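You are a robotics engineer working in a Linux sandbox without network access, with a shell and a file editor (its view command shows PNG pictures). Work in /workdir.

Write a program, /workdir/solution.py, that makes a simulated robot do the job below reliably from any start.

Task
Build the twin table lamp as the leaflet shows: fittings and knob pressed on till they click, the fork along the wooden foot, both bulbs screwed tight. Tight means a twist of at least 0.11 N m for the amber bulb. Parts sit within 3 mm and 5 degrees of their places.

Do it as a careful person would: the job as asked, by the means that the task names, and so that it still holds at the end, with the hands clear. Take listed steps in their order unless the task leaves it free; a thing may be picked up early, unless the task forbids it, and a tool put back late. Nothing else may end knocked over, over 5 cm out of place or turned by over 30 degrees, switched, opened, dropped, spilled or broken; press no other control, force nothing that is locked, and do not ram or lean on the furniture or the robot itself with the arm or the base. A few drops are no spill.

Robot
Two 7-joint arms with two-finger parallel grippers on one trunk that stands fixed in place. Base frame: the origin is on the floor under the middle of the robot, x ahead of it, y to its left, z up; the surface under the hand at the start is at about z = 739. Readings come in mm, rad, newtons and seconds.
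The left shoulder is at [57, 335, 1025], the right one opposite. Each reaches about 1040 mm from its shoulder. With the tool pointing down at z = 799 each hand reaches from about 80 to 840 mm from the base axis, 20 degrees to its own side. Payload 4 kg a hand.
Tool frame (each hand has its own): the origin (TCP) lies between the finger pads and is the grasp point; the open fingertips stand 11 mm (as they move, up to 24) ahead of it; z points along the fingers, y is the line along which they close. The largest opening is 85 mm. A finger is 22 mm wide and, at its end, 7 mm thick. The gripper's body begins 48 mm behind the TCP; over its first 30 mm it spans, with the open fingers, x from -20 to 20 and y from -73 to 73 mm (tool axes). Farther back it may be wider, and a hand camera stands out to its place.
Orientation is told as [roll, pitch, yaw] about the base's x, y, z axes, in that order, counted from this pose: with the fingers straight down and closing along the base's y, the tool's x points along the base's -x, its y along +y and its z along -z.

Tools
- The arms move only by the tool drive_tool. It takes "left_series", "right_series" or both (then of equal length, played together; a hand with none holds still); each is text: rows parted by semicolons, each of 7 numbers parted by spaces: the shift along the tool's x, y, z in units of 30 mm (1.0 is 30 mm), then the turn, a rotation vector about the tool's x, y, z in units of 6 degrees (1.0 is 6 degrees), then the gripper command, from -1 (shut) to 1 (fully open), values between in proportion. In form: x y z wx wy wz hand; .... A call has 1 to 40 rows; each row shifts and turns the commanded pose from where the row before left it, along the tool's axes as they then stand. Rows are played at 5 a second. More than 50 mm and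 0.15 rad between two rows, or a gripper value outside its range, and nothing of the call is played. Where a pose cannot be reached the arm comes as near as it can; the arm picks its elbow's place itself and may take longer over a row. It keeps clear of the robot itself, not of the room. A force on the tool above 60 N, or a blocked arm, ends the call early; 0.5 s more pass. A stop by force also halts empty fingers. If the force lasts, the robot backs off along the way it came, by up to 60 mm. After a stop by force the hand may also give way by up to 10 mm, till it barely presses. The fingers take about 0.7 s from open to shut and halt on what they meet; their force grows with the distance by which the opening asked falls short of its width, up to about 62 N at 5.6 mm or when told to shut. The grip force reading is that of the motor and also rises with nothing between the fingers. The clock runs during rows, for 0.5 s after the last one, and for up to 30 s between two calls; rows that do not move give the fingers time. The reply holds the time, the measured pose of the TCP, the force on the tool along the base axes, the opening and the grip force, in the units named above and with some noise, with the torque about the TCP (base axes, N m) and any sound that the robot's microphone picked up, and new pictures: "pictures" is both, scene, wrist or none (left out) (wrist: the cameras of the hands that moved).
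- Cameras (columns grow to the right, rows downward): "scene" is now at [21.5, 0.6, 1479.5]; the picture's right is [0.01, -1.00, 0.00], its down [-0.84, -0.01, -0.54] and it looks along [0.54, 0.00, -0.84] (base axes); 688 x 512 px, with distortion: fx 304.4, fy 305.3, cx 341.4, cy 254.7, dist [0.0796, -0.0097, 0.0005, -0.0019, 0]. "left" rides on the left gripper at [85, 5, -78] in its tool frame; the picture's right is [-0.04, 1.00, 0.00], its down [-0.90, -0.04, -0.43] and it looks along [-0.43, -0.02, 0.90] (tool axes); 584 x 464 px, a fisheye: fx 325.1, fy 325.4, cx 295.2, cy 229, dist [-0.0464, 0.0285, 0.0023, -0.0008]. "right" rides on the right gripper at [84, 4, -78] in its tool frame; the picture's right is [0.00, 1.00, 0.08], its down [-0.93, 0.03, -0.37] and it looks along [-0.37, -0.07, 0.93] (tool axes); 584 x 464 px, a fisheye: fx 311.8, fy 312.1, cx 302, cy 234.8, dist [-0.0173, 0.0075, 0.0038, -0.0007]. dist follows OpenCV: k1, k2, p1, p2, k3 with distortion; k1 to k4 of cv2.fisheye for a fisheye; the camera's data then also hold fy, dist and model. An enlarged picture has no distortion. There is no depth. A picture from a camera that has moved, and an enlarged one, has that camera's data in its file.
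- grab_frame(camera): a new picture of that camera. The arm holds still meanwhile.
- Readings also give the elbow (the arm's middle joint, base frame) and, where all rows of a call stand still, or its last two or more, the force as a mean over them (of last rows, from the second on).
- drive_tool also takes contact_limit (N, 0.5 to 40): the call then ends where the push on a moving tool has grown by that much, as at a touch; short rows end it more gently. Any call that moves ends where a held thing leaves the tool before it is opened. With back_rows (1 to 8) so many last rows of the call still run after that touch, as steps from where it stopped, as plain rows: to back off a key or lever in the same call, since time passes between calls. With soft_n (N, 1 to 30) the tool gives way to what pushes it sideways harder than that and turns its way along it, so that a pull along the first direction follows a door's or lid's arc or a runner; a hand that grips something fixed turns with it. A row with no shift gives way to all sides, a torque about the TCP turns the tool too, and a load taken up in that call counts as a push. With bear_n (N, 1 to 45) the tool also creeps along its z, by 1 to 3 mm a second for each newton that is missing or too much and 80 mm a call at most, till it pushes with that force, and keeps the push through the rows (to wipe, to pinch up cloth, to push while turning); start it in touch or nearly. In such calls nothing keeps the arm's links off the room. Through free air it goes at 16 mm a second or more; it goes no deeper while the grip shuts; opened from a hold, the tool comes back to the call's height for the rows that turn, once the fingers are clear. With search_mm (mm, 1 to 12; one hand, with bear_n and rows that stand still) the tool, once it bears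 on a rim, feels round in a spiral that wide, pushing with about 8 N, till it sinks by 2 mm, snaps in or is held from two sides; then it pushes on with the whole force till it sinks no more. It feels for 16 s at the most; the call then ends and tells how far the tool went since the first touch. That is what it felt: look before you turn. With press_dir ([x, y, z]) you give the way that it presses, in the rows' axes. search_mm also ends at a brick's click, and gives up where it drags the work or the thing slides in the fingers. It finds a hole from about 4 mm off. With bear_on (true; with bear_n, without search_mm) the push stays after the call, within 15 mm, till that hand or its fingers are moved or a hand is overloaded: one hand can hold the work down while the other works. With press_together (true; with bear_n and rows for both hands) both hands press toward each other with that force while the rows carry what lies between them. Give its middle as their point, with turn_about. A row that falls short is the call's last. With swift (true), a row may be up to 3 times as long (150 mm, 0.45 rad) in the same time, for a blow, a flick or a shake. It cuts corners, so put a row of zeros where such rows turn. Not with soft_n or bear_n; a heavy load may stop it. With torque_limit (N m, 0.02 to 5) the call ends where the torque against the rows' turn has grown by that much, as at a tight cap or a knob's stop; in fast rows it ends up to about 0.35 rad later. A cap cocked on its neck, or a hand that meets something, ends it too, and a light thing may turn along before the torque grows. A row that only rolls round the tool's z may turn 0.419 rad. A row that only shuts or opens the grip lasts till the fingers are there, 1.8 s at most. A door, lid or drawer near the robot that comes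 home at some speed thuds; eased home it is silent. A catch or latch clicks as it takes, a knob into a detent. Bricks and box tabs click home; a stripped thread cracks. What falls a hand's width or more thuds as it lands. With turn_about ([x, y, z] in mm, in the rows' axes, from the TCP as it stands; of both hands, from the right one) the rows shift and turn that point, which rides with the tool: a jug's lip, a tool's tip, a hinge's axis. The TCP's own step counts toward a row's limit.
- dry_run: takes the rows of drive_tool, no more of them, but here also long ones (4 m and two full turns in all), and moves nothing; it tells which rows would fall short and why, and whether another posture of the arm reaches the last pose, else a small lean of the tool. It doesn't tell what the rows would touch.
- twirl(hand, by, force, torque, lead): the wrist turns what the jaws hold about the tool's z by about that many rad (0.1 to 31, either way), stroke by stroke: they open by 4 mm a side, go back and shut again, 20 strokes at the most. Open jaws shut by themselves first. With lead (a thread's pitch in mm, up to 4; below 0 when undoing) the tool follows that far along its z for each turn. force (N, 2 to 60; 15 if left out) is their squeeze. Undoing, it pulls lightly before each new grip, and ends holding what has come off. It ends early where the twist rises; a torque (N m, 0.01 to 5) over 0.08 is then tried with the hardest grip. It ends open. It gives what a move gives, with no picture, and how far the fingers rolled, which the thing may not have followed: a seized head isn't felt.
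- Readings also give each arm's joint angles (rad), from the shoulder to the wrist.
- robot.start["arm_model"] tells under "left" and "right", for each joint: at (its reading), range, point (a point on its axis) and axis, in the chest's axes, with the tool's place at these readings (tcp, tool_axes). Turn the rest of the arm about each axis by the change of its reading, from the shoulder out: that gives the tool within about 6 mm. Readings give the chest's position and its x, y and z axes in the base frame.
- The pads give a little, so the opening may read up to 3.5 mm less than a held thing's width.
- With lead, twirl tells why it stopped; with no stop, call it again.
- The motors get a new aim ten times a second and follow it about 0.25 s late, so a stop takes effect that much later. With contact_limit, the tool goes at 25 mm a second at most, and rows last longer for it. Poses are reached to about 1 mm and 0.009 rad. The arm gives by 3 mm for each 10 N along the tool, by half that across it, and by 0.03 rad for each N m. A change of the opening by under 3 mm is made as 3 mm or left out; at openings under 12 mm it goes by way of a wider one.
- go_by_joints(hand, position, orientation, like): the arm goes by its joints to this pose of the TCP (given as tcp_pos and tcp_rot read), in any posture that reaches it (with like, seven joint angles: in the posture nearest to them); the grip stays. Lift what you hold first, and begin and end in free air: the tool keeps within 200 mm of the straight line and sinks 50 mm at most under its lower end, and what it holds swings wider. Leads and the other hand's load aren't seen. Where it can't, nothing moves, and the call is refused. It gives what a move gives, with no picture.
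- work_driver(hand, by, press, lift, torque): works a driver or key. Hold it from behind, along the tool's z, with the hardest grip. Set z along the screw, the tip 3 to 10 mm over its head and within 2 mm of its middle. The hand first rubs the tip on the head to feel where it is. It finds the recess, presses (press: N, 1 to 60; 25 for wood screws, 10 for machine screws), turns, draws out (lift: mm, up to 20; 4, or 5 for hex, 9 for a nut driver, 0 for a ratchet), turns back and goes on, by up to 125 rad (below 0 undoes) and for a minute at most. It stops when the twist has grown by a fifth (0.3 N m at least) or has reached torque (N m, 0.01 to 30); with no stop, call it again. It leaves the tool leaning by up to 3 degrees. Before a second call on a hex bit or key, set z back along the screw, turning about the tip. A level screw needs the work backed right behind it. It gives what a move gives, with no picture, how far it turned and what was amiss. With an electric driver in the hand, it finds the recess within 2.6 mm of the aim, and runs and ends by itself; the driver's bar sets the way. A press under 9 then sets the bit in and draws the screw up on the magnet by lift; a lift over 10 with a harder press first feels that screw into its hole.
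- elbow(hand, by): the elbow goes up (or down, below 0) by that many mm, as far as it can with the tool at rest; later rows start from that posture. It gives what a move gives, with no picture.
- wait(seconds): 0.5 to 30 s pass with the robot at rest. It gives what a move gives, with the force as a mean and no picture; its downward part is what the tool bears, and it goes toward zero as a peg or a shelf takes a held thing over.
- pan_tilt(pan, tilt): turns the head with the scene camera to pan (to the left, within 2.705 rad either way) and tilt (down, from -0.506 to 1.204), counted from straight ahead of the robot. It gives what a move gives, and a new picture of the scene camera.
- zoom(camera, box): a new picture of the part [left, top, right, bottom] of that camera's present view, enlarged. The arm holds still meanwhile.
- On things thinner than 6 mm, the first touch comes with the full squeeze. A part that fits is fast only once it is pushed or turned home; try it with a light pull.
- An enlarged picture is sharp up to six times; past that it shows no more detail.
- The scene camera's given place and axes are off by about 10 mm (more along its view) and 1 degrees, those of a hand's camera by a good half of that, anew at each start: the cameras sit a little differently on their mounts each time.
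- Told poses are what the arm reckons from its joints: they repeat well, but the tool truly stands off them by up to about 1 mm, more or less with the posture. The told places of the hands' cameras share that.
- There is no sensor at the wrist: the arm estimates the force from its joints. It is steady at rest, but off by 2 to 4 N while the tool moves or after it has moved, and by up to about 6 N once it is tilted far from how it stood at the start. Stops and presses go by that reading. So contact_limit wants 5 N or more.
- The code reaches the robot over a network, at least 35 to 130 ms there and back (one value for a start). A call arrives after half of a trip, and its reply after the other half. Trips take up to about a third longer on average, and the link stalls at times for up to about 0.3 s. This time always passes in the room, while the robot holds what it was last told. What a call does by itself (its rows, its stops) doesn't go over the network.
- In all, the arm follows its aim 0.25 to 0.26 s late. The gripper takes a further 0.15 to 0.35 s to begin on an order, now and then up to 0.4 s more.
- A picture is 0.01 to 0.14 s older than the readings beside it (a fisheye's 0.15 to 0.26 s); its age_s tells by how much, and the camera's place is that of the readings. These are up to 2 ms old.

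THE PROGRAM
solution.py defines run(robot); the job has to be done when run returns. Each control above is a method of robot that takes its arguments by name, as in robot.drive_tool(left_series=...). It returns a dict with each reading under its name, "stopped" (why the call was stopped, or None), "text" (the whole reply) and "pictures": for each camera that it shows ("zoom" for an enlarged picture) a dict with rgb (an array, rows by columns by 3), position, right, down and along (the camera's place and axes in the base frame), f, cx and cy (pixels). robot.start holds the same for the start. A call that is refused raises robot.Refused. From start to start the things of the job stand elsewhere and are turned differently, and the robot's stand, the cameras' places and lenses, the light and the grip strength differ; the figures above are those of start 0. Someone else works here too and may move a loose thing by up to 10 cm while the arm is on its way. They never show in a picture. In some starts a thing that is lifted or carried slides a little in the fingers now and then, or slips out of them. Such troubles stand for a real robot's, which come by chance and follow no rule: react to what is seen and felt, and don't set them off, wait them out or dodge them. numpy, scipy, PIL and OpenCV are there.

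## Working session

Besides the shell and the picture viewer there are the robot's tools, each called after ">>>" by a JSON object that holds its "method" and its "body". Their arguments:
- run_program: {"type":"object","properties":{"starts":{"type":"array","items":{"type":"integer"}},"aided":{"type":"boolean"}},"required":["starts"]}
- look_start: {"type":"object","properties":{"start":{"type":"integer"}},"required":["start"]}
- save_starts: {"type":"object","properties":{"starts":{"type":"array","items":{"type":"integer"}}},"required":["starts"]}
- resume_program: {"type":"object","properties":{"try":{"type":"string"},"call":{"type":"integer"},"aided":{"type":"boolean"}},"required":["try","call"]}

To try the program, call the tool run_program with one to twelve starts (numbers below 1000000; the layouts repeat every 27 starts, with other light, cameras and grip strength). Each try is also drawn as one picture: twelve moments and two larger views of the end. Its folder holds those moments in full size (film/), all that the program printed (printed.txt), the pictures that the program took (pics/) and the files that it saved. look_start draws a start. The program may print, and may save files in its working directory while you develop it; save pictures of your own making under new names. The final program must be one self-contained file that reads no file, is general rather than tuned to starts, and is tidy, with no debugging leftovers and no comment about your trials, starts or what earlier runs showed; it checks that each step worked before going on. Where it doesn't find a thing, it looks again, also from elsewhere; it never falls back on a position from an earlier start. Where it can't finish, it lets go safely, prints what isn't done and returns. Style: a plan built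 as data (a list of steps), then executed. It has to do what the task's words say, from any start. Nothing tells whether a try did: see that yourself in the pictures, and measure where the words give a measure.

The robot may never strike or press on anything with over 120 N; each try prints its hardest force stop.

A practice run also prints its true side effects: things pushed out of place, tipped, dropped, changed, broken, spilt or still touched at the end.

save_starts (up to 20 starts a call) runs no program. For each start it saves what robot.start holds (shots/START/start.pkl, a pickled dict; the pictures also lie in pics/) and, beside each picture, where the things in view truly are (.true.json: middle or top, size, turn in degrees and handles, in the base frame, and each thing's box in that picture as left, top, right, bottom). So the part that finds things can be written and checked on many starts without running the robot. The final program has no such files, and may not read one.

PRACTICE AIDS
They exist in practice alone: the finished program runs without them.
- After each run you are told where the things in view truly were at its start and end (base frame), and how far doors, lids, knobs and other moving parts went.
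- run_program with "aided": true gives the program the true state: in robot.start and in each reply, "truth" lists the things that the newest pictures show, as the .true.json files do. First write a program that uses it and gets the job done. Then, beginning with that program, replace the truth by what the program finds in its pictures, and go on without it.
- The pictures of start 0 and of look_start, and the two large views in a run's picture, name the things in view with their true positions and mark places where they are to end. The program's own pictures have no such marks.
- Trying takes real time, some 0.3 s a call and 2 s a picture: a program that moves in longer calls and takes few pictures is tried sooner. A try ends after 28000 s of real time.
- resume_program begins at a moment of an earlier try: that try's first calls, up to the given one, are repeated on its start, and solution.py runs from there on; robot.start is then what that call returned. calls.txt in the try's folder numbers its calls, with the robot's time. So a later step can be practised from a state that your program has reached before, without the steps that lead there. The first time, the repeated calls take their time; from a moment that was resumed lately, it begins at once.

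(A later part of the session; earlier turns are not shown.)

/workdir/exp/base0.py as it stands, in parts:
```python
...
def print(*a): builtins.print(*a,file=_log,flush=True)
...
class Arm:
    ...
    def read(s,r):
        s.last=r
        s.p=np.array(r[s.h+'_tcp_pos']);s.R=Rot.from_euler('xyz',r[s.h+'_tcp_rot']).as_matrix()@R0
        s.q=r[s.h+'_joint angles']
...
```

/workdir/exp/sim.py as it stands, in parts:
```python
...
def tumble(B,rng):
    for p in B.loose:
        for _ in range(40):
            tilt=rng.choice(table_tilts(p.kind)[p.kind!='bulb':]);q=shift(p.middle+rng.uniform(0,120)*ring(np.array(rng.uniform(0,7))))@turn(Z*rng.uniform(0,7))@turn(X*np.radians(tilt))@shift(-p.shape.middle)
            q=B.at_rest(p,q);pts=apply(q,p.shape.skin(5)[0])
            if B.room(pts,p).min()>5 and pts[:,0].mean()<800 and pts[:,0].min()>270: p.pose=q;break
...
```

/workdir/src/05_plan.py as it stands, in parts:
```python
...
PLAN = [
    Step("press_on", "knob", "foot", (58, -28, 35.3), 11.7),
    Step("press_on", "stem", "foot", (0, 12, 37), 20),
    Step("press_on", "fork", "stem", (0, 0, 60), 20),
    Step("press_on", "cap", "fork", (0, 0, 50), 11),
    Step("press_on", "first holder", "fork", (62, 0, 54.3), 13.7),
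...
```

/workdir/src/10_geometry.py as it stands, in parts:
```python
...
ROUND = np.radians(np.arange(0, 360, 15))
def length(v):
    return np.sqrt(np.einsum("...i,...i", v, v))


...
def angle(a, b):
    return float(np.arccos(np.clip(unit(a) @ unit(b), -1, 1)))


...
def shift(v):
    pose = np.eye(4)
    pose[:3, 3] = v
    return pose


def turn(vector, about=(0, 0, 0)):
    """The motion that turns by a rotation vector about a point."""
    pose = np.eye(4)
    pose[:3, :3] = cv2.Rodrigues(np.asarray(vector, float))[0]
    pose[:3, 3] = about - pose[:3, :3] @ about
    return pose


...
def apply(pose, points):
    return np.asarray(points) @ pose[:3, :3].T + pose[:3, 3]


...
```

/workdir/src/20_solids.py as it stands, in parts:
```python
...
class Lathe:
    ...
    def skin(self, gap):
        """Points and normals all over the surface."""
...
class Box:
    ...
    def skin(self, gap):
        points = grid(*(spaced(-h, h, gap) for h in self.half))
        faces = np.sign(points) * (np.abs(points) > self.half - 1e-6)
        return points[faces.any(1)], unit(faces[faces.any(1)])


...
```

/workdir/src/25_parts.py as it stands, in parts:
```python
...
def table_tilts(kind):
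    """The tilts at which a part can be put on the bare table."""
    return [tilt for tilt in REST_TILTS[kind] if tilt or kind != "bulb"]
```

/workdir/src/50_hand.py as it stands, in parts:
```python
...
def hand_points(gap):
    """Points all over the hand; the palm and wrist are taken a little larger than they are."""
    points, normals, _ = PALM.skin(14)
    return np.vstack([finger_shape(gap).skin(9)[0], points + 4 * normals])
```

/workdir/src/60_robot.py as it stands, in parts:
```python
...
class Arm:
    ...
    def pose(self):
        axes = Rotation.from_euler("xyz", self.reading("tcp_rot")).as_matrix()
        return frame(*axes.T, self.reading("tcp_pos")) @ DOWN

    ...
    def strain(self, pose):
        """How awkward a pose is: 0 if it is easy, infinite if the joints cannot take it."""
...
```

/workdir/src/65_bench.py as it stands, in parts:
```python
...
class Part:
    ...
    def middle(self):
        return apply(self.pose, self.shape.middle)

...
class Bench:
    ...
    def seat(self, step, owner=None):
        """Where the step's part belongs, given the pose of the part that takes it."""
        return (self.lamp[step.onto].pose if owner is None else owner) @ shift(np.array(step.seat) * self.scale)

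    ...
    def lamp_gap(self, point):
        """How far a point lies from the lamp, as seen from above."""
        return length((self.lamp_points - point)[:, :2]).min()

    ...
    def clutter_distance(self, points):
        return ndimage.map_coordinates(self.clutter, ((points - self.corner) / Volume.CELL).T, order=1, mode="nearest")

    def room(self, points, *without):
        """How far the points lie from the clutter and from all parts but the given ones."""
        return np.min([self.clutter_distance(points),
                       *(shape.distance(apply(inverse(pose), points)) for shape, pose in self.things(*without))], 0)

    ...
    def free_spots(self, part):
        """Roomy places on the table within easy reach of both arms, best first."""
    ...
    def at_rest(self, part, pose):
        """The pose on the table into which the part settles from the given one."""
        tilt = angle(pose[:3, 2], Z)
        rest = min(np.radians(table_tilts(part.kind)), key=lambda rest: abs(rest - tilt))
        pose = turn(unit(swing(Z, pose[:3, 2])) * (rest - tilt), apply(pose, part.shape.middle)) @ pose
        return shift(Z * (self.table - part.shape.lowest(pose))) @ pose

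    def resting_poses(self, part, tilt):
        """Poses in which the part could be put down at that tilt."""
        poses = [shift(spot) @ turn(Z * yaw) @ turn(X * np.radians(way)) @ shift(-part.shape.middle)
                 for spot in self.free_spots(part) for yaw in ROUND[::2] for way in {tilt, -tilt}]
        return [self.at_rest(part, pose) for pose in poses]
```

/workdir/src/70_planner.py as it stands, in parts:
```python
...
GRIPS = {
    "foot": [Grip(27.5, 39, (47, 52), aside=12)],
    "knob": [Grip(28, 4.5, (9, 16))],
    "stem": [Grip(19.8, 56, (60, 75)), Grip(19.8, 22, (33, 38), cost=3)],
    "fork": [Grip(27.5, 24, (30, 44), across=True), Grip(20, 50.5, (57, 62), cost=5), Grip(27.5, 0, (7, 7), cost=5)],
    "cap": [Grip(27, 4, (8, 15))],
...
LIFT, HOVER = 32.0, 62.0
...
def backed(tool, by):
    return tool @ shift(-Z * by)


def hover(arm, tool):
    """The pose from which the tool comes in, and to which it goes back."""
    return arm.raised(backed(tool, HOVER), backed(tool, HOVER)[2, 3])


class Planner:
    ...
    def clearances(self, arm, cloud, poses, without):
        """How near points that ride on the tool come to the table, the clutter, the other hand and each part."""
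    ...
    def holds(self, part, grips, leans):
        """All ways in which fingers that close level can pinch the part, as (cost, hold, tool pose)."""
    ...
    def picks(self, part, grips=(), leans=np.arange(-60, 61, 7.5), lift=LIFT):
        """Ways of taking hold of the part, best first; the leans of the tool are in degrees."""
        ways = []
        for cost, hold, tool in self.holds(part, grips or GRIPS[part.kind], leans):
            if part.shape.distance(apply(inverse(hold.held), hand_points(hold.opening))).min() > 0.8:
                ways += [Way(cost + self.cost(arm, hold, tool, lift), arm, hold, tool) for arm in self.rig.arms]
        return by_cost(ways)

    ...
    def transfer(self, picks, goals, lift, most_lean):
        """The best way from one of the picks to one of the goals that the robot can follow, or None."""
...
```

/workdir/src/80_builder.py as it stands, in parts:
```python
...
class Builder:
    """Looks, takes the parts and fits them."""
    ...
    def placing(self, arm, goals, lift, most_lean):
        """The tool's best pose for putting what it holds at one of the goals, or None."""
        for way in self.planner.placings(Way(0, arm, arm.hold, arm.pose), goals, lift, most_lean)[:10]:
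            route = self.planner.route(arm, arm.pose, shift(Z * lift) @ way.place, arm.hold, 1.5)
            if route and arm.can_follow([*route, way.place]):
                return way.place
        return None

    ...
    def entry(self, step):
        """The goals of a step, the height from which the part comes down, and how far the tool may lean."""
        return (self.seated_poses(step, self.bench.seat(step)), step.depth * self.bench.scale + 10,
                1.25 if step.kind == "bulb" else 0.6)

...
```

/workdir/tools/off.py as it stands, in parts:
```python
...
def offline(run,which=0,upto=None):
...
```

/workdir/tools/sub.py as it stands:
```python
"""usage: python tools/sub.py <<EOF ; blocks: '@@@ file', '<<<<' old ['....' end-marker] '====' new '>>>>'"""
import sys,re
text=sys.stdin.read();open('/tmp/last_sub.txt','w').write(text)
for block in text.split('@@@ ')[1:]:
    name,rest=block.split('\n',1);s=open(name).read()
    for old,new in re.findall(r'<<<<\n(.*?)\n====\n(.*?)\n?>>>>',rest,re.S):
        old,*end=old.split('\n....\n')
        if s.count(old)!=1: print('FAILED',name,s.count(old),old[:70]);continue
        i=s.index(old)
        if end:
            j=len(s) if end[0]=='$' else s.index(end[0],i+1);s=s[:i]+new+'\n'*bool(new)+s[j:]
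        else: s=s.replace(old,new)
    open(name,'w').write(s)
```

```bash
cd /workdir && cat src/60_robot.py && cat exp/sim.py && cat exp/dbg.py
```

```text
# ---------------------------------------------------------------- the robot

DOWN = np.diag([-1.0, 1.0, -1.0, 1.0])


class Trouble(Exception):
    """A step did not go as it should."""


def tool_pose(position, yaw, lean=(0, 0)):
    return shift(position) @ turn([lean[0], lean[1], 0]) @ turn(Z * yaw) @ DOWN


def zoom_box(picture, rays):
    """The box, in a camera's plain picture, that holds the rays (given in the camera's axes)."""
    matrix = np.array([[picture["f"], 0, picture["cx"]], [0, picture.get("fy", picture["f"]), picture["cy"]], [0, 0, 1]])
    project = cv2.fisheye.projectPoints if picture.get("model") == "fisheye" else cv2.projectPoints
    bending = np.array(picture.get("dist", np.zeros(4)), float)
    pixels = project(np.array(rays, float)[:, None], np.zeros(3), np.zeros(3), matrix, bending)[0][:, 0]
    size = np.array(picture["rgb"].shape[1::-1])
    low = np.clip(pixels.min(0), 0, size - 40)
    return [round(float(v)) for v in (*low, *np.clip(pixels.max(0), low + 40, size))]


def cone(point, radius):
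    """Four rays that graze a ball about the point, which is given in a camera's axes."""
    return [point + sign * radius * unit(np.cross(point, axis)) for axis in (X, Y) for sign in (-1, 1)]


class Arm:
    """One arm with its gripper and its camera."""

    def __init__(self, rig, hand):
        self.rig, self.hand, self.side = rig, hand, 1 if hand == "left" else -1
        start = rig.robot.start
        model = start["arm_model"][hand]
        shoulder, elbow, wrist = np.array(model["point"])[[1, 3, 5]]
        self.shoulder = np.array(start["chest position"]) + shoulder @ np.array(start["chest axes"])
        self.upper, self.fore, self.last = length(elbow - shoulder), length(wrist - elbow), length(model["tcp"] - wrist)
        self.lens, self.plain = Lens(), start["pictures"][hand]
        self.told_mount = inverse(self.pose) @ told_pose(self.plain)
        self.reach = self.upper + self.fore - 8
        self.parking = tool_pose([470, self.side * 560, 1020], self.side * np.pi)
        self.asked_gap, self.hold = WIDEST, None

    def reading(self, name):
        return np.array(self.rig.readings[f"{self.hand}_{name}"], float)

    @property
    def pose(self):
        axes = Rotation.from_euler("xyz", self.reading("tcp_rot")).as_matrix()
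        return frame(*axes.T, self.reading("tcp_pos")) @ DOWN

    @property
    def position(self):
        return self.reading("tcp_pos")

    @property
    def gap(self):
        return float(self.reading("finger_gap"))

    @property
    def mount(self):
        """The camera's true pose in the tool frame."""
        return self.told_mount @ self.lens.fix

    def wrist(self, pose):
        return pose[:3, 3] - self.last * pose[:3, 2]

    def easy_yaw(self, pose):
        """The yaw at which the last joint is in the middle of its range."""
        return heading(self.wrist(pose) - self.shoulder) + self.side * np.pi

    def coordinates(self, pose):
        """Position, yaw and lean of a pose, with the yaw on the branch that the last joint can take."""
        lean, middle = swing(-Z, pose[:3, 2]), self.easy_yaw(pose)
        return np.array([*pose[:3, 3], middle + wrap(heading(-(turn(-lean) @ pose)[:3, 0]) - middle), *lean[:2]])

    def reaches(self, pose):
        """Whether the wrist is in reach and clear of the trunk and the other arm."""
        wrist = self.wrist(pose)
        return 290 < length(wrist - self.shoulder) < self.reach and wrist[0] > 220 and self.side * wrist[1] > -230

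    def strain(self, pose):
        """How awkward a pose is: 0 if it is easy, infinite if the joints cannot take it."""
        if not self.reaches(pose):
            return np.inf
        span = self.wrist(pose) - self.shoulder
        far, out = length(span), unit(span)
        along = (self.upper ** 2 - self.fore ** 2 + far ** 2) / (2 * far)
        elbow = out * along + unit(Z - out * out[2]) * np.sqrt(self.upper ** 2 - along ** 2)
        forearm = unit(span - elbow)
        inward = np.cross(forearm, pose[:3, 2]) @ unit(np.cross(Z, out))
        roll = abs(self.coordinates(pose)[3] - self.easy_yaw(pose))
        if roll > 2.6 or angle(forearm, pose[:3, 2]) > 1.95 or elbow[:2] @ unit(span[:2]) < 25:
            return np.inf
        return max(0, far - self.reach + 50) / 25 + max(0, roll - 1.8) + 0.1 * roll + 4 * max(0, 0.4 - inward)

    def raised(self, pose, height):
        """The pose at another height, drawn toward the shoulder as far as the arm's length demands."""
        pose = shift(Z * (height - pose[2, 3])) @ pose
        span = self.wrist(pose) - self.shoulder
        excess = length(span[:2]) - np.sqrt(max((self.reach - 12) ** 2 - span[2] ** 2, 0))
        return shift(-unit(span * [1, 1, 0]) * max(excess, 0)) @ pose

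    def climb(self, pose, rise):
        """Waypoints that lead up from the pose, as steeply as the arm's length allows."""
        stages = [self.raised(pose, pose[2, 3] + height) for height in spaced(0, rise, 50)[1:] if rise > 5]
        return [stage for stage, above in zip(stages, stages[1:]) if length((above - pose)[:2, 3]) > 1] + stages[-1:]

    def line(self, start, end, step, swivel, eased=False):
        """Poses from start (left out) to end, at most step and swivel apart."""
        a, b = self.coordinates(start), self.coordinates(end)
        if length(rotation_vector(inverse(start) @ end)) < 0.1:
            b[3] = a[3] + wrap(b[3] - a[3])
        span = max(length((b - a)[:3]) / step, (abs(b - a)[3] + length((b - a)[4:])) / swivel, 1e-3)
        count = int(np.ceil(span)) + (2 if eased and span > 0.3 else 0)
        pace = np.minimum(np.minimum(np.arange(1, count + 1), np.arange(count, 0, -1)), 3 if eased else 1)
        return [tool_pose(c[:3], c[3], c[4:]) for c in a + np.outer(np.cumsum(pace) / pace.sum(), b - a)]

    def path(self, waypoints, step, swivel, eased=False):
        return [pose for a, b in zip(waypoints, waypoints[1:]) for pose in self.line(a, b, step, swivel, eased)]

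    def series(self, poses):
        """The rows that take the tool from where it is through the poses."""
        steps = [inverse(a) @ b for a, b in zip([self.pose, *poses], poses)]
        grip = np.clip(2 * self.asked_gap / WIDEST - 1, -1, 1)
        rows = [[*step[:3, 3] / 30, *np.degrees(rotation_vector(step)) / 6, grip] for step in steps]
        return {f"{self.hand}_series": "; ".join(" ".join(f"{v:.5f}" for v in row) for row in rows)}

    def can_follow(self, waypoints):
        try:
            reply = self.rig.call("dry_run", **self.series(self.path([self.pose, *waypoints], 300, 0.7)))
        except Trouble:
            return False
        return "fall short" not in reply["text"]

    def drive(self, poses, **options):
        reply = self.rig.call("drive_tool", **self.series(poses), **options)
        if self.hold and ("left the tool" in (reply["stopped"] or "") or self.gap < self.hold.width / 2):
            kind, self.hold = self.hold.part.kind, None
            raise Trouble(f"the {kind} slipped out of the fingers")
        return reply

    def go(self, *waypoints, step=40):
        """Moves through free air, in straight lines through the waypoints."""
        poses = self.path([self.pose, *waypoints], step, 0.125, True) + [waypoints[-1]]
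        for chunk in np.array_split(np.array(poses), (len(poses) + 39) // 40):
            stopped = self.drive(list(chunk))["stopped"]
            off = inverse(self.pose) @ chunk[-1]
            if stopped or length(off[:3, 3]) > 9 or length(rotation_vector(off)) > 0.024:
                raise Trouble(f"the {self.hand} arm stopped short: {stopped or 'out of reach'}")

    def feel(self, pose, limit=8, step=3):
        """Moves slowly to the pose; tells whether a touch ended the move."""
        return bool(self.drive(self.line(self.pose, pose, step, 0.03, True)[:40], contact_limit=limit)["stopped"])

    def bear(self, force, **options):
        """Pushes straight down; past 45 N the arm's springiness adds the rest."""
        self.drive([self.pose] * 6, bear_n=min(force, 45), press_dir=(-self.pose[2, :3]).tolist(), **options)
        if force > 45 and not self.rig.clicked:
            self.drive([shift(-Z * depth) @ self.pose for depth in spaced(0, 0.35 * (force - 45), 0.7)])

    def settle(self, pose):
        """Takes out what a move has left over."""
        for _ in range(2):
            off = pose[:3, 3] - self.position
            if length(off) > 1.0:
                self.go(shift(off - 0.3 * unit(off)) @ self.pose)

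    def unwind(self):
        """Rolls the last joint away from the end of its range."""
        joint = self.reading("joint angles")[6]
        by = self.side * (np.clip(joint, -1.8, 1.8) - joint)
        if abs(by) > 0.05:
            self.drive([self.pose @ turn(Z * roll) for roll in spaced(0, by, 0.14)[1:]])

    def untwist(self):
        """Goes back to the elbow-up posture if the shoulder or the wrist has flipped over."""
        joints = self.reading("joint angles")
        if max(abs(joints[[0, 2, 4]])) > 1.5 or min(joints[[1, 5]]) < 0:
            self.rig.call("go_by_joints", hand=self.hand, position=self.position.tolist(),
                          orientation=self.reading("tcp_rot").tolist(), like=[-0.5 * self.side, 0.4, 0, 1.4, 0, 1.3, 0])

    def twirl(self, by, squeeze, torque):
        """Turns the bulb between the fingers; returns how far they rolled and whether the torque was reached."""
        reply = self.rig.call("twirl", hand=self.hand, by=by, force=squeeze, torque=torque, lead=2.8 if by > 0 else -2.8)
        return reply["fingers rolled"], "twist" in (reply["stopped"] or "")

    def open_to(self, gap):
        self.asked_gap, self.hold = min(gap, WIDEST), None
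        self.drive([self.pose] * 3)

    def look(self, point, radius):
        """An enlarged picture of a ball about the point."""
        return self.picture(cone(apply(inverse(self.pose @ self.mount), point), radius))

    def look_wide(self):
        return self.picture(cone(Z - 0.05 * Y, 0.878))

    def picture(self, rays):
        reply = self.rig.call("zoom", camera=self.hand, box=zoom_box(self.plain, rays))
        fingers = [(finger_shape(round(arm.gap)), arm.pose) for arm in self.rig.arms if arm is self or arm.hold]
        return View(reply["pictures"]["zoom"], self.lens, fingers)


class Rig:
    """The robot, with its newest readings and whether it has heard a part click home."""

    def __init__(self, robot):
        self.robot, self.readings = robot, dict(robot.start)
        self.clicked = False
        self.arms = [Arm(self, "left"), Arm(self, "right")]
        self.lens, self.plain = Lens(), self.call("pan_tilt", pan=0, tilt=0.95)["pictures"]["scene"]

    def look(self, point, radius):
        """An enlarged picture of a ball about the point, by the head's camera."""
        box = zoom_box(self.plain, cone(apply(inverse(told_pose(self.plain)), point), radius))
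        hands = [(shape, arm.pose) for arm in self.arms for shape in (PALM, finger_shape(round(arm.gap)))]
        return View(self.call("zoom", camera="scene", box=box)["pictures"]["zoom"], self.lens, hands)

    def call(self, name, **arguments):
        try:
            reply = getattr(self.robot, name)(**arguments)
        except self.robot.Refused as refusal:
            raise Trouble(f"{name} was refused: {refusal}") from refusal
        self.readings.update(reply)
        self.clicked |= bool(re.search(r"heard:.*snap", reply["text"]))
        return reply


# offline planning simulator: perfect execution and sight
exec(open('/workdir/tools/dev.py').read());exec(open('/workdir/tools/off.py').read())
def drive(s,poses,**o):
    setpose(s,poses[-1])
    if o.get('bear_n',0)>30: s.rig.clicked=True
    s.rig.readings[s.hand+'_finger_gap']=s.asked_gap or getattr(s,'w',0)
    return {'stopped':'touch' if o.get('contact_limit')==6 or o.get('contact_limit')==8 and s.asked_gap==0 and not s.hold else None}
Arm.drive=drive;Arm.untwist=Arm.unwind=lambda s:None
Arm.twirl=lambda s,by,f,t:(13.3*(t<.1),True)
Builder.sight=lambda s,a,p,g:g;Builder.sight_load=lambda s,a:0;Builder.sight_seat=lambda s,a,st,v:s.bench.seat(st);Bench.in_seat=lambda s,st,seat,v:(seat,1)
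Arm.look=Builder.watch_lamp=lambda *a:None;Bench.follow_lamp=lambda *a:True
OUT=[];_take=Builder.take
def take(s,way):
    way.arm.w=way.hold.width;f=sys._getframe(1).f_code.co_name
    OUT.append({'shift_lamp':'SHIFT'+way.hold.part.kind,'take_up':'','turn_bulb':'st'}.get(f,f)+f'{way.cost:.0f}');_take(s,way)
Builder.take=take
def perturb(B,rng):
    for p in [B.lamp['foot']]+B.loose:
        for _ in range(20):
            q=shift(rng.uniform(0,50 if p.kind=='foot' else 100)*ring(np.array(rng.uniform(0,7))))@turn(Z*rng.uniform(0,7),p.middle)@p.pose
            pts=apply(q,p.shape.skin(5)[0])
            if p.kind!='fork' and B.room(pts,p).min()>12 and pts[:,0].mean()<815 and pts[:,0].min()>270: p.pose=q;break
def tumble(B,rng):
    for p in B.loose:
        for _ in range(40):
            tilt=rng.choice(table_tilts(p.kind)[p.kind!='bulb':]);q=shift(p.middle+rng.uniform(0,120)*ring(np.array(rng.uniform(0,7))))@turn(Z*rng.uniform(0,7))@turn(X*np.radians(tilt))@shift(-p.shape.middle)
            q=B.at_rest(p,q);pts=apply(q,p.shape.skin(5)[0])
            if B.room(pts,p).min()>5 and pts[:,0].mean()<800 and pts[:,0].min()>270: p.pose=q;break
for arg in sys.argv[1:]:
    k,seed=map(int,arg.split(':'));t0=time.time()
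    rig,B,P=offline(f'runs/013_start{k}');b=Builder.__new__(Builder);b.rig,b.bench,b.planner=rig,B,P;OUT.clear()
    if seed: (perturb if seed>0 else tumble)(B,np.random.default_rng(abs(seed)*100+k))
    f=B.lamp['foot'];OUT.append(str([*f.middle[:2].round().astype(int).tolist(),round(np.degrees(heading(f.pose[:3,0])))]))
    for st in PLAN:
        rig.clicked=False;b.tight=False;OUT.append('|'+st.kind[:2]+''.join(f'@{p.tilt:.0f}' for p in B.loose if seed<0 and p.kind==st.kind))
        try: getattr(b,st.action)(st)
        except Trouble as t: OUT.append(f'TROUBLE {t} '+str([p.middle.round()[:2] for p in B.loose if p.kind==st.kind]))
        else: continue
        p=[p for p in B.loose if p.kind==st.kind]
        for a in rig.arms: a.hold=None;setpose(a,a.parking)
        if st.name not in B.lamp: B.loose.remove(p[0]);p[0].pose=B.seat(st);B.lamp[st.name]=p[0]
    print(arg,*OUT,f'{time.time()-t0:.0f}s',flush=True)


# ================================================================ DEBUG (not part of the final file)
import pickle, sys, time, traceback
from PIL import Image
np.set_printoptions(precision=1,suppress=True,linewidth=200)
_log=open('log.txt','w')
def log(*a): print(re.sub(r' +',' ',' '.join(map(str,a))).replace('[ ','['),file=_log,flush=True)
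_call=Rig.call
_n=[0]
def call(self,name,**kw):
    _n[0]+=1
    r=_call(self,name,**kw)
    h='left' if 'left_series' in kw or kw.get('hand')=='left' or kw.get('camera')=='left' else 'right'
    extra=[l for l in r['text'].split('\n') if not re.match(r'(left_|right_|chest|stopped in|head pan|time:|.*times; it has|(left|right) joints allow)',l)]
    o={k:v for k,v in kw.items() if 'series' not in k and k!='press_dir'}
    A=self.arms[h=='right']
    if name=='zoom':
        p=r['pictures']['zoom'];Image.fromarray(p['rgb']).save(f'v{_n[0]:03d}.png',compress_level=1)
        pickle.dump(dict({k:v for k,v in p.items() if k!='rgb'},camera=kw['camera'],tool=A.pose,gap=A.gap,fix=A.lens.fix,tint=A.lens.table_tint,**(dict(head=(self.lens.fix,self.lens.table_tint),arms=[(a.pose,a.gap) for a in self.arms],lamp={k:(p.kind,p.pose) for k,p in _B[-1].lamp.items()},scale=_B[-1].scale) if kw['camera']=='scene' else {})),open(f'v{_n[0]:03d}.pkl','wb'))
    elif name!='dry_run': log(f' #{_n[0]}',name.replace('drive_tool',''),h[0],o or '','t',r['time'],np.array(r[h+'_tcp_pos']),'F',np.array(r[h+'_ft_force']),'gap',r[h+'_finger_gap'],'J',np.array(r[h+'_joint angles']),(r['stopped'] or '').split('; the comm')[0].replace('the force on the tool changed by as much as was asked','TOUCH'),extra or '')
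    else: log(f' #{_n[0]}',name,h[0],r['text'][:200].replace('\n',' '))
    return r
Rig.call=call
_pic=Arm.picture
def picture(self,rays):
    v=_pic(self,rays);v.n=_n[0];return v
Arm.picture=picture
_lk=Rig.look
def lk(self,*a):
    v=_lk(self,*a);v.n=_n[0];return v
Rig.look=lk
_locate=locate;_fits=[];_B=[]
def locate(shape,guesses,views,moves,screens=(),span=6.0,plane=(X,Y)):
    pose,merit=_locate(shape,guesses,views,moves,screens,span,plane)
    f=sys._getframe(1);who=f.f_code.co_name
    if who in('locate','in_seat'): who=f.f_back.f_code.co_name
    if who=='fit_foot': who=f.f_back.f_back.f_code.co_name
    if who!='apparent_pose':
        kind=([k for b in _B for k,s in b.shapes.items() if s is shape]+['?'])[0];g=guesses[0] if len(guesses)<8 else guesses[len(guesses)//(6 if who=='sight_load' and len(guesses)>20 else 2)]
        d=pose[:3,3]-g[:3,3];rv=np.degrees(rotation_vector(pose@inverse(g)))
        if who=='sight_load': R=f.f_locals['tool'][:3,:3];d=d@R;rv=rv@R
        log('fit',who,kind,[v.n for v in views][:2],'d',d,'rot',rv,f'm {merit:.2f}')
        _fits.append((who,kind,[v.n for v in views],g,pose,merit));pickle.dump((_B[-1].scale,_fits),open('fits.pkl','wb'))
    return pose,merit
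_init=Bench.__init__
def init(self,*a): _init(self,*a);_B.append(self);log('bench',self.lamp['foot'].pose[:3,3],round(self.scale,3))
Bench.__init__=init
_find=Volume.find
def find(self,kind,shape,screens):
    p,m=_find(self,kind,shape,screens)
    log('found',kind,*([] if p is None else [apply(p,shape.middle),round(np.degrees(angle(p[:3,2],Z)))]),f'{m:.2f}');return p,m
Volume.find=find
_mc=Bench.map_clutter
def mc(self,vol):
    _mc(self,vol);pickle.dump(dict(views=[v.n for v in vol.views],fix=[(v.lens.fix,v.lens.table_tint) for v in vol.views],scale=self.scale,table=self.table,heights=(self.clutter<0).sum(2).astype(np.uint8),lamp={k:(p.kind,p.pose) for k,p in self.lamp.items()},loose=[(p.kind,p.pose) for p in self.loose]),open(f'bench{_n[0]:03d}.pkl','wb'))
Bench.map_clutter=mc
_tr=Planner.transfer
def tr(self,picks,*a):
    w=_tr(self,picks,*a)
    log('way',len(picks),*([w.arm.hand,f'cost {w.cost:.1f} width {w.hold.width:.0f} lean',*(round(np.degrees(angle(t[:3,2],-Z))*np.sign(t[2,0]+1e-9)) for t in (w.pick,w.place)),w.pick[:3,3],w.place[:3,3]] if w else [None]));return w
Planner.transfer=tr
_co=Builder.carry_out
def co(self,step):
    log('STEP',step.action,step.name,'call',_n[0],'cpu',round(time.process_time()));return _co(self,step)
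Builder.carry_out=co
_ltg=Builder.left_to_go
def ltg(arm,seat):
    d=(arm.pose@arm.hold.held)[:3,3]-seat[:3,3]
    if getattr(ltg,'n',0)!=_n[0]: log('togo',d[2].round(1),'side',(d*[1,1,0])@arm.pose[:3,:2])
    ltg.n=_n[0];return _ltg(arm,seat)
Builder.left_to_go=staticmethod(ltg)
def _ti(self,*a): Exception.__init__(self,*a);log('TROUBLE',*a)
Trouble.__init__=_ti
_run=run
def run(robot):
    try: _run(robot)
    except Exception: log('CRASH',traceback.format_exc());raise
    import resource
    log('END cpu',round(time.process_time()),'rss',resource.getrusage(0).ru_maxrss//1000)
```

```bash
cd /workdir && cat tools/dev.py tools/off.py src/50_hand.py && cat src/10_geometry.py
```

```text
import glob,pickle,sys,os,time
import numpy as np
from PIL import Image
np.set_printoptions(precision=2,suppress=True,linewidth=200)
for f in sorted(glob.glob('/workdir/src/*.py')): exec(compile(open(f).read(),f,'exec'))
def load(path,lens,screens=()):
    d=pickle.load(open(path+'.pkl','rb')); d['rgb']=np.array(Image.open(path+'.png').convert('RGB'))
    v=View(d,lens,screens); v.d=d; v.name=path.split('/')[-1]; return v
def overlay(v,items,k=1,crop=None):
    im=cv2.resize(v.rgb,None,fx=k,fy=k,interpolation=cv2.INTER_CUBIC)
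    for i,(s,T) in enumerate(items):
        p=seen_outline(s,T,v,items[:i]+items[i+1:])[0]
        for u in (v.project(p)+.5)*k-.5: cv2.circle(im,(int(u[0]*16),int(u[1]*16)),14,(255,0,255),-1,cv2.LINE_AA,4)
    return im
def mont(ims,cols,size=None,out='/tmp/m.png'):
    if size: ims=[cv2.resize(i,None,fx=size/max(i.shape[:2]),fy=size/max(i.shape[:2]),interpolation=cv2.INTER_AREA) for i in ims]
    h=max(i.shape[0] for i in ims);w=max(i.shape[1] for i in ims)
    W=np.zeros((h*((len(ims)+cols-1)//cols),w*cols,3),np.uint8)
    for k,i in enumerate(ims): W[k//cols*h:k//cols*h+i.shape[0],k%cols*w:k%cols*w+i.shape[1]]=i
    Image.fromarray(W).save(out)
def rect(v,o,ax,ay,xr,yr,k,step=5):
    xs=np.arange(xr[0],xr[1],1/k);ys=np.arange(yr[1],yr[0],-1/k)
    P=o+xs[None,:,None]*np.array(ax)+ys[:,None,None]*np.array(ay)
    im=sample(v.rgb,v.project(P)).copy(); im=(255*(im/255.)**.6).astype(np.uint8); g=im.copy()
    for x in range(int(np.ceil(xr[0]/step))*step,int(xr[1]),step):
        u=int(round((x-xr[0])*k));cv2.line(g,(u,0),(u,9999),(0,0,255),1)
        if x%(2*step)==0: [cv2.putText(q,str(x),(u-8,12),0,.4,(255,0,0),1) for q in (im,g)]
    for y in range(int(np.ceil(yr[0]/step))*step,int(yr[1]),step):
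        u=int(round((yr[1]-y)*k));cv2.line(g,(0,u),(9999,u),(0,0,255),1)
        if y%(2*step)==0: [cv2.putText(q,str(y),(0,u+4),0,.4,(255,0,0),1) for q in (im,g)]
    return cv2.addWeighted(im,.7,g,.3,0)
if os.path.exists('/tmp/m.png'): os.remove('/tmp/m.png')
def survey_data(k,run='013'):
    d=f'/workdir/runs/{run}_start{k}';L={'left':Lens(),'right':Lens()};V=[]
    for f in sorted(glob.glob(d+'/v*.pkl')):
        p=pickle.load(open(f,'rb'));V.append(load(f[:-4],L[p['camera']],[(finger_shape(round(p['gap'])),p['tool'])]))
    T=pickle.load(open(d+'/truth.pkl','rb')) if os.path.exists(d+'/truth.pkl') else None
    return V,L,T
KIND={'wooden lamp foot':'foot','drilled pipe shade':'shade','black dimmer knob':'knob','white stem pipe':'stem','grey pipe fork':'fork','red end cap':'cap','black lamp holder':'holder','amber bulb':'bulb'}
STARTS=[0,1,2,3,31,5,6,7,8,9,10,11]
def calibrated(k):
    V,L,T=survey_data(k);foot,s,L['left'].fix,L['right'].fix=pickle.load(open('/workdir/exp/cal.pkl','rb'))[k]
    return V,T,foot,s
def tinted(k):
    V,T,foot,s=calibrated(k)
    G=grid(spaced(280,760,15),spaced(-450,450,15),[foot[2,3]])
    for L in {v.lens for v in V}:
        L.table_tint=np.median(np.vstack([sample(v.tint,v.project(G[in_sight(G,v,[])])) for v in V if v.lens is L]),0)
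    return V,T,foot,{n:v.scaled(s) for n,v in SHAPES.items()}
# offline bench / planner from a run's pickles (exec after dev.py)
import glob
class FakeRobot:
    class Refused(Exception): pass
    def __init__(s,n): s.start=pickle.load(open(f'/workdir/shots/{n%27 if n%27<12 else 0}/start.pkl','rb'))
    def pan_tilt(s,**k): return {'text':'','pictures':s.start['pictures']}
    def dry_run(s,**k): return {'text':'every row is in reach'}
def offline(run,which=0,upto=None):
    rig=Rig(FakeRobot(int(run.split('start')[1])))
    b=pickle.load(open(sorted(glob.glob(run+'/bench*.pkl'))[which],'rb'))
    B=Bench(b['lamp']['foot'][1],b['scale']);B.table=b['table']
    B.lamp={k:Part(kind,B.shapes[kind],p) for k,(kind,p) in b['lamp'].items()}
    B.loose=[Part(kind,B.shapes[kind],p) for kind,p in b['loose']]
    B.corner=np.array([200,-700,B.table+2.5]);B.heights=b['heights']*5.
    free=(np.arange(64)+0.5)*5>B.heights[...,None]
    B.clutter=(ndimage.distance_transform_edt(free).astype(np.float32)-0.5)*5
    for a in rig.arms: setpose(a,a.parking)
    return rig,B,Planner(rig,B)
def setpose(a,p):
    a.rig.readings[a.hand+'_tcp_pos']=p[:3,3];a.rig.readings[a.hand+'_tcp_rot']=Rotation.from_matrix((p@DOWN)[:3,:3]).as_euler('xyz')
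def tool_at(run,n): return pickle.load(open(f'{run}/v{n:03d}.pkl','rb'))['tool']
def at_call(run,n):
    """bench as at call n, with the hold of the last sight_load if that was picture n"""
    k=sum(int(f[-7:-4])<=n for f in glob.glob(run+'/bench*.pkl'))-1
    rig,B,P=offline(run,k);V=[pickle.load(open(f,'rb')) for f in sorted(glob.glob(run+'/v*.pkl')) if int(f[-7:-4])<=n]
    d=[v for v in V if v['camera']=='scene'][-1];B.lamp={k:Part(kind,B.shapes[kind],p) for k,(kind,p) in d['lamp'].items()}
    F=[f for f in pickle.load(open(run+'/fits.pkl','rb'))[1] if f[2] and f[2][-1]<=n]
    for f in F:
        if f[0]=='sight': B.loose=[p for p in B.loose if p.kind!=f[1] or length((p.pose-f[4])[:3,3])>15]
    a=rig.arms[V[-1]['camera']=='right'];setpose(a,V[-1]['tool']);a.lens.fix=V[-1]['fix']
    a.told_mount=inverse(V[-1]['tool'])@told_pose(V[-1]) if 0 else a.told_mount
    f=[f for f in F if f[0]=='sight_load'][-1]
    if f[2][-1]==n: a.hold=Hold(Part(f[1],B.shapes[f[1]],f[4]),inverse(a.pose)@f[4],V[-1]['gap'])
    b=Builder.__new__(Builder);b.rig,b.bench,b.planner=rig,B,P
    return b,a
# ---------------------------------------------------------------- the hand's shape

WIDEST = 85.0


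def fingertip(gap):
    """How far the fingertips stand ahead of the TCP: each finger swings on a 57.5 mm link."""
    return np.sqrt(57.5 ** 2 - (gap / 2 - 5.7) ** 2) - 33.5


def link(side, start, end, width, thickness):
    """A bar of the finger linkage between two (y, z) points of the tool frame."""
    start, end = (np.array([0, side * y, z]) for y, z in (start, end))
    return Box("black", (width, thickness, length(end - start) + thickness),
               shift((start + end) / 2) @ turn(swing(Z, end - start)), thickness / 2.01)


@lru_cache(maxsize=None)
def finger_shape(gap):
    y, z = gap / 2, fingertip(gap)
    crank = np.arcsin(36.8 / 57.5) - np.arcsin((y - 5.7) / 57.5) - 0.117
    knuckle = (30.6 + 31.7 * np.cos(crank), -83.5 + 31.7 * np.sin(crank))
    return Shape(*(solid for side in (-1, 1) for solid in (
        Box("black", (22, 7.5, 38), shift([0, side * (y + 3.75), z - 19])),
        Box("black", (16, 8, 38), shift([0, side * (y + 10), z - 24]), 2),
        link(side, (y + 7.5, z - 44), (y + 25.5, z - 51), 20, 12),
        link(side, (y + 7.5, z - 44.5), (13.2, -77.5), 39, 12),
        link(side, (y + 25.5, z - 51), knuckle, 27, 12),
        link(side, (30.6, -83.5), knuckle, 22, 14))))


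PALM = Shape(
    Box("black", (30, 46, 30), shift([0, 0, -63]), 3),
    Box("black", (40, 76, 40), shift([0, 0, -85]), 5),
    rod("black", 39, -150, -98),
    Box("black", (36, 36, 36), shift([88, 0, -94]) @ turn(Y * -0.44), 3),
    Box("black", (50, 16, 26), shift([58, 0, -113]), 3),
    Box("black", (26, 36, 44), shift([-42, 0, -101]), 3),
    Box("pale", (50, 96, 40), shift([58, 0, -153]), 5),
    rod("pale", 44, -260, -150),
    rod("pale", 65, -370, -260))


@lru_cache(maxsize=None)
def hand_points(gap):
    """Points all over the hand; the palm and wrist are taken a little larger than they are."""
    points, normals, _ = PALM.skin(14)
    return np.vstack([finger_shape(gap).skin(9)[0], points + 4 * normals])


# ---------------------------------------------------------------- geometry

X, Y, Z = np.eye(3)
ROUND = np.radians(np.arange(0, 360, 15))


def length(v):
    return np.sqrt(np.einsum("...i,...i", v, v))


def unit(v):
    return v / np.maximum(length(v), 1e-9)[..., None]


def angle(a, b):
    return float(np.arccos(np.clip(unit(a) @ unit(b), -1, 1)))


def wrap(a, period=2 * np.pi):
    return (a + period / 2) % period - period / 2


def heading(v):
    return float(np.arctan2(v[1], v[0]))


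def shift(v):
    pose = np.eye(4)
    pose[:3, 3] = v
    return pose


def turn(vector, about=(0, 0, 0)):
    """The motion that turns by a rotation vector about a point."""
    pose = np.eye(4)
    pose[:3, :3] = cv2.Rodrigues(np.asarray(vector, float))[0]
    pose[:3, 3] = about - pose[:3, :3] @ about
    return pose


def swing(a, b):
    """The rotation vector of the shortest turn that takes direction a to direction b."""
    axis = np.cross(a, b)
    if length(axis) < 1e-9:
        axis = np.cross(a, X if abs(a[0]) < 0.9 else Y)
    return unit(axis) * angle(a, b)


def rotation_vector(pose):
    return Rotation.from_matrix(pose[:3, :3]).as_rotvec()


def frame(x, y, z, origin):
    pose = np.eye(4)
    pose[:3] = np.column_stack([x, y, z, origin])
    return pose


def apply(pose, points):
    return np.asarray(points) @ pose[:3, :3].T + pose[:3, 3]


def grid(*axes):
    return np.stack(np.meshgrid(*axes, indexing="ij"), -1).reshape(-1, len(axes))


def spaced(low, high, gap):
    """Evenly spread values from low to high, ends included, at most gap apart."""
    return np.linspace(low, high, int(np.ceil(abs(high - low) / gap)) + 1)


def between(span, gap):
    """Fractions that mark the middles of the pieces of a span, each at most gap long."""
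    count = max(1, int(np.ceil(span / gap)))
    return (np.arange(count) + 0.5) / count


def ring(turns):
    return np.stack([np.cos(turns), np.sin(turns), np.zeros_like(turns)], -1)
```

```bash
cd /workdir && cat > /tmp/t1.py <<'EOF'
exec(open('/workdir/tools/dev.py').read());exec(open('/workdir/tools/off.py').read())
rig,B,P=offline('runs/013_start2');b=Builder.__new__(Builder);b.rig,b.bench,b.planner=rig,B,P
sl=lambda t:round(np.degrees(angle(t[:3,2],-Z))*np.sign(t[2,0]+1e-9))
for st in PLAN[:5]+[PLAN[8]]:
    p=[p for p in B.loose if p.kind==st.kind][0]
    spot=next(B.free_spots(p))
    for tilt in table_tilts(p.kind)[1:]:
        for yaw in ((0,1.5,3,4.6) if tilt<180 else (0,)):
            p.pose=B.at_rest(p,shift(spot)@turn(Z*yaw)@turn(X*np.radians(tilt))@shift(-p.shape.middle))
            t0=time.time();picks=P.picks(p);o=[]
            for nm,w in [('seat',P.transfer(picks,*b.entry(st)))]+[(t,P.transfer(picks,B.resting_poses(p,t),LIFT,1.2)) for t in table_tilts(p.kind) if t<tilt]:
                o.append(f'{nm}:'+(f'{w.cost:.0f}({sl(w.pick)},{sl(w.place)})' if w else '-'))
            print(p.kind,spot[:2],tilt,round(p.tilt),yaw,len(picks),*o,f'{time.time()-t0:.0f}s',flush=True)
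    B.loose.remove(p);p.pose=B.seat(st);B.lamp[st.name]=p
EOF
OMP_NUM_THREADS=1 python /tmp/t1.py
```

```text
knob [350.  60.] 90 90 0 46 seat:9(60,-30) 0:6(-45,45) 1s
knob [350.  60.] 90 90 1.5 26 seat:- 0:6(45,-45) 0s
knob [350.  60.] 90 90 3 41 seat:7(60,-30) 0:6(60,-30) 1s
knob [350.  60.] 90 90 4.6 22 seat:- 0:- 0s
knob [350.  60.] 180 180 0 318 seat:- 0:- 90:5(45,-45) 6s
stem [380. 120.] 90 90 0 96 seat:8(60,-30) 0:6(-45,45) 1s
stem [380. 120.] 90 90 1.5 48 seat:- 0:7(-30,60) 1s
stem [380. 120.] 90 90 3 90 seat:6(60,-30) 0:5(60,-30) 1s
stem [380. 120.] 90 90 4.6 48 seat:- 0:- 0s
fork [395. 150.] 90 90 0 49 seat:12(60,-30) 0:11(52,-38) 1s
fork [395. 150.] 90 90 1.5 28 seat:- 0:11(-45,45) 0s
fork [395. 150.] 90 90 3 41 seat:11(60,-30) 0:10(52,-38) 0s
fork [395. 150.] 90 90 4.6 26 seat:- 0:- 0s
fork [395. 150.] 180 180 0 418 seat:- 0:- 90:- 4s
cap [425. 105.] 90 90 0 49 seat:11(60,-30) 0:6(52,-38) 1s
cap [425. 105.] 90 90 1.5 22 seat:- 0:- 0s
cap [425. 105.] 90 90 3 48 seat:6(60,-30) 0:6(60,-30) 1s
cap [425. 105.] 90 90 4.6 22 seat:- 0:- 0s
cap [425. 105.] 180 180 0 387 seat:- 0:- 90:5(52,-38) 7s
holder [425.   0.] 36 36 0 52 seat:2(15,-21) 0:2(15,-21) 2s
holder [425.   0.] 36 36 1.5 29 seat:2(-15,21) 0:2(23,-14) 2s
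holder [425.   0.] 36 36 3 50 seat:2(-30,6) 0:2(15,-21) 2s
holder [425.   0.] 36 36 4.6 29 seat:2(15,-21) 0:2(15,-21) 2s
holder [425.   0.] 114 114 0 23 seat:- 0:9(60,-54) 36:5(-30,48) 1s
holder [425.   0.] 114 114 1.5 5 seat:- 0:- 36:6(30,-48) 0s
holder [425.   0.] 114 114 3 21 seat:- 0:8(60,-54) 36:5(-30,48) 1s
holder [425.   0.] 114 114 4.6 6 seat:- 0:- 36:5(23,-56) 0s
holder [425.   0.] 180 180 0 278 seat:- 0:- 36:- 114:7(23,-43) 11s
shade [410.   0.] 90 90 0 50 seat:7(60,-30) 0:6(30,-60) 1s
shade [410.   0.] 90 90 1.5 29 seat:- 0:6(30,-60) 0s
shade [410.   0.] 90 90 3 47 seat:7(60,-30) 0:6(45,-45) 1s
shade [410.   0.] 90 90 4.6 25 seat:- 0:- 0s
```

```bash
cd /workdir && python tools/sub.py <<'EOF'
@@@ src/65_bench.py
<<<<
    def resting_poses(self, part, tilt):
        """Poses in which the part could be put down at that tilt."""
        poses = [shift(spot) @ turn(Z * yaw) @ turn(X * np.radians(way)) @ shift(-part.shape.middle)
                 for spot in self.free_spots(part) for yaw in ROUND[::2] for way in {tilt, -tilt}]
        return [self.at_rest(part, pose) for pose in poses]
====
    def resting_poses(self, part):
        """Sets of poses in which the part could be put down, best first: upright, or else lying across the table."""
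        spots, any_way = list(self.free_spots(part)), ROUND[::2]
        across = [yaw for yaw in ROUND if abs(np.sin(yaw)) < 0.3]
        for tilt in table_tilts(part.kind):
            for yaws in (across, any_way) if 90 <= tilt < 180 else (any_way,):
                turns = [turn(Z * yaw) @ turn(X * np.radians(way)) for yaw in yaws for way in {tilt, -tilt}]
                yield [self.at_rest(part, shift(spot) @ turned @ shift(-part.shape.middle))
                       for spot in spots for turned in turns]
>>>>
@@@ src/80_builder.py
<<<<
        tools = (self.placing(arm, self.bench.resting_poses(arm.hold.part, tilt), LIFT, 1.25)
                 for tilt in table_tilts(arm.hold.part.kind))
====
        tools = (self.placing(arm, goals, LIFT, 1.25) for goals in self.bench.resting_poses(arm.hold.part))
>>>>
<<<<
            detours = (self.planner.transfer(picks[part], self.bench.resting_poses(part, tilt), LIFT, 1.2)
                       for tilt in table_tilts(step.kind) for part in parts if not direct or direct.cost > bearable)
====
            detours = (self.planner.transfer(picks[part], goals, LIFT, 1.2)
                       for part in sorted(parts, key=lambda part: part.tilt) if not direct or direct.cost > bearable
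                       for goals in self.bench.resting_poses(part))
>>>>
<<<<
            cramped = not way or way.cost > bearable and self.bench.lamp_gap(way.hold.part.middle) < 45
====
            if way:
                cramped = way.cost > bearable and self.bench.lamp_gap(way.hold.part.middle) < 45
            else:
                cramped = min(self.bench.lamp_gap(part.middle) for part in parts) < 110
>>>>
EOF
grep -n resting_poses src/*.py; (OMP_NUM_THREADS=1 python exp/sim.py 0:-1 2:-1 5:-1 7:-1 > /tmp/a.txt 2>&1 & OMP_NUM_THREADS=1 python exp/sim.py 1:-1 3:-1 6:-1 9:-1 > /tmp/b.txt 2>&1; wait); cat /tmp/a.txt /tmp/b.txt
```

```text
src/65_bench.py:213:    def resting_poses(self, part):
src/80_builder.py:220:        tools = (self.placing(arm, goals, LIFT, 1.25) for goals in self.bench.resting_poses(arm.hold.part))
src/80_builder.py:278:                       for goals in self.bench.resting_poses(part))
0:-1 [355, 72, 49] |kn@180 19 7 |st@90 6 0 |fo@180 1 0 0 0 0 TROUBLE no hand can take the fork to its seat [array([ 335., -180.])] |ca@90 12 1 |ho@114@180 17 0 |ho@180 7 8 0 |bu@71@71 6 st4 |bu@71 7 st5 |sh@90@90 1 7 0 |sh@90 8 0 |fo 74s
2:-1 [598, 6, -87] |kn@90 0 6 1 |st@90 7 0 |fo@180 6 0 0 0 0 TROUBLE no hand can take the fork to its seat [array([380., 135.])] |ca@90 9 6 |ho@114@36 2 |ho@114 9 8 0 |bu@71@71 10 5 st7 |bu@71 3 5 st5 |sh@90@90 1 6 |sh@90 6 1 |fo 76s
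5:-1 [531, 33, 84] |kn@90 15 1 |st@90 12 0 |fo@180 6 0 0 0 0 TROUBLE no hand can take the fork to its seat [array([ 380., -165.])] |ca@90 2 6 1 |ho@180@114 5 8 0 |ho@180 6 7 9 0 |bu@71@71 5 st4 |bu@71 7 st4 |sh@90@90 8 0 |sh@90 2 6 0 |fo 93s
7:-1 [425, 59, -87] |kn@90 1 7 |st@90 0 6 |fo@180 13 5 11 |ca@90 7 1 |ho@180@36 2 |ho@180 6 8 0 |bu@71@71 5 st4 |bu@71 3 5 st4 |sh@90@90 0 6 |sh@90 0 6 |fo 37s
1:-1 [523, -19, 10] |kn@180 5 6 1 |st@90 7 0 |fo@90 10 0 |ca@90 2 6 |ho@180@180 7 8 0 |ho@180 6 8 0 |bu@71@71 5 st4 |bu@71 3 4 st7 |sh@90@90 1 6 |sh@90 16 0 |fo 65s
3:-1 [586, 85, -80] |kn@90 TROUBLE no hand can take the knob to its seat [array([739., 186.])] |st@90 6 0 |fo@90 6 11 |ca@90 0 6 1 |ho@36@180 2 |ho@180 7 6 2 |bu@71@71 5 st5 |bu@71 5 4 st7 |sh@90@90 1 6 |sh@90 0 6 |fo 37s
6:-1 [599, 17, -91] |kn@90 6 7 |st@90 5 0 |fo@180 1 0 0 0 0 TROUBLE no hand can take the fork to its seat [array([ 320., -150.])] |ca@180 25 0 6 |ho@36@36 2 |ho@36 2 |bu@71@71 4 st5 |bu@71 9 st7 |sh@90@90 6 1 |sh@90 2 6 |fo 62s
9:-1 [565, 56, -175] |kn@90 11 7 |st@90 8 6 |fo@0 8 |ca@180 7 7 |ho@36@36 2 |ho@36 6 |bu@71@71 5 st8 |bu@71 13 st6 |sh@90@90 1 6 |sh@90 5 1 |fo 24s
```

```bash
cd /workdir && cat > /tmp/t2.py <<'EOF'
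import sys;sys.argv=sys.argv[:1]
exec(open('/workdir/exp/sim.py').read())
k=3;rig,B,P=offline(f'runs/013_start{k}');tumble(B,np.random.default_rng(100+k))
p=[p for p in B.loose if p.kind=='knob'][0];pts=apply(p.pose,p.shape.skin(5)[0])
print(p.middle,p.pose[:3,2],B.room(pts,p).min(),B.clutter_distance(pts).min(),[(q.kind,q.middle.round()) for q in B.loose if length(q.middle-p.middle)<110])
for c,h,t in P.holds(p,GRIPS['knob'],(0,-30,30)):
    a=rig.arms[0];poses=[t,backed(t,LIFT),shift(Z*LIFT)@t,hover(a,t)]
    print([a.strain(q) for q in poses],P.clearances(a,hand_points(h.opening),poses,p).round())
EOF
OMP_NUM_THREADS=1 python /tmp/t2.py; cat exp/res.py exp/e15.py
```

```text
[739.15 186.16 751.63] [-0.95 -0.3   0.  ] 13.949911117553711 13.949911 [('shade', array([731., 285., 765.])), ('knob', array([739., 186., 752.]))]
[np.float64(0.6688301627681855), np.float64(0.7931603896060639), np.float64(0.7931603896060639), np.float64(0.9624195859828021)] [ 6. -2. 30. 30. 36. 30. 13. 30. 30. 30. 30. 30. 30.]
[inf, inf, inf, np.float64(1.561210448378942)] [ 4. -2. 30. 29. 47. 30. 16. 30. 30. 30. 30. 30. 30.]
[np.float64(0.4770528105313646), np.float64(0.38348075388105984), np.float64(0.25782683054017574), np.float64(0.2744339047391488)] [ 4. -2. 30. 38. 24. 30. 19. 30. 30. 30. 30. 30. 30.]
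[inf, inf, inf, inf] [ 6. -2. 30. 47. 36. 30. 13. 30. 30. 30. 30. 30. 30.]
[np.float64(1.3227192318850371), np.float64(1.2070925386293017), np.float64(1.1034932518938483), np.float64(1.076443779161361)] [ 4. -2. 30.  5. 24. 30. 19. 30. 30. 30. 30. 30. 30.]
[inf, inf, inf, inf] [ 4. -2. 30. 29. 47. 30. 16. 30. 30. 30. 30. 30. 30.]


import glob
def restore(robot,run,call):
    s=pickle.load(open('/workdir/shots/0/start.pkl','rb'))
    robot.start.update({k:s[k] for k in ('arm_model','chest position','chest axes') if k not in robot.start})
    robot.start['pictures']={h:robot.grab_frame(camera=h)['pictures'][h] for h in ('left','right')}
    b=Builder(robot);run='/workdir/runs/'+run
    old=lambda pre:[pickle.load(open(f,'rb')) for n,f in sorted((int(f.split('/'+pre)[-1][:-4]),f) for f in glob.glob(f'{run}/{pre}*.pkl')) if n<=call]
    V=old('v');bb=old('bench')[-1];d=[v for v in V if v['camera']=='scene'][-1]
    for a in b.rig.arms:
        v=[v for v in V if v['camera']==a.hand][-1];a.lens.fix,a.lens.table_tint=v['fix'],np.r_[v['tint'],4.8][:3];a.asked_gap=a.gap
    b.rig.lens.fix,b.rig.lens.table_tint=d['head'][0],np.r_[d['head'][1],4.8][:3]
    B=Bench(d['lamp']['foot'][1],bb['scale']);B.table=bb['table']
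    B.lamp={k:Part(kind,B.shapes[kind],p) for k,(kind,p) in d['lamp'].items()}
    B.loose=[Part(kind,B.shapes[kind],p) for kind,p in bb['loose'] if any(st.kind==kind and st.name not in B.lamp for st in PLAN)]
    B.corner=np.array([200,-700,B.table+2.5]);free=(np.arange(64)+0.5)>bb['heights'][...,None]
    B.clutter=(ndimage.distance_transform_edt(free).astype(np.float32)-0.5)*5
    b.bench,b.planner=B,Planner(b.rig,B);return b
def run(robot):
    b=restore(robot,'028_start56',206);B=b.bench;P=b.planner
    def tr(s):
        r=robot.grab_frame(camera='scene')
        print(s,[(t['name'][-4:],t['centre'],t['tilt']) for t in r['truth'] if t['name'][-4:] in(' cap','fork','foot')],b.rig.clicked,[(a.position,a.reading('ft_force')) for a in b.rig.arms if a.hold])
    b.clear_hands();tr('start')
    b.rig.look(B.lamp['cap'].middle,40)
    w=P.first_feasible(P.picks(B.lamp['cap']));b.take(w);a=w.arm;s=a.pose;tr('took')
    for z in (1.5,3,5): a.feel(shift(Z*z)@s,limit=25);tr(z)
    a.feel(shift(Z*5-X*45)@s,limit=25);tr('slid')
    a.feel(shift(-X*45)@s,limit=25);tr('down')
    b.let_go(a);tr('end');b.clear_hands()
```

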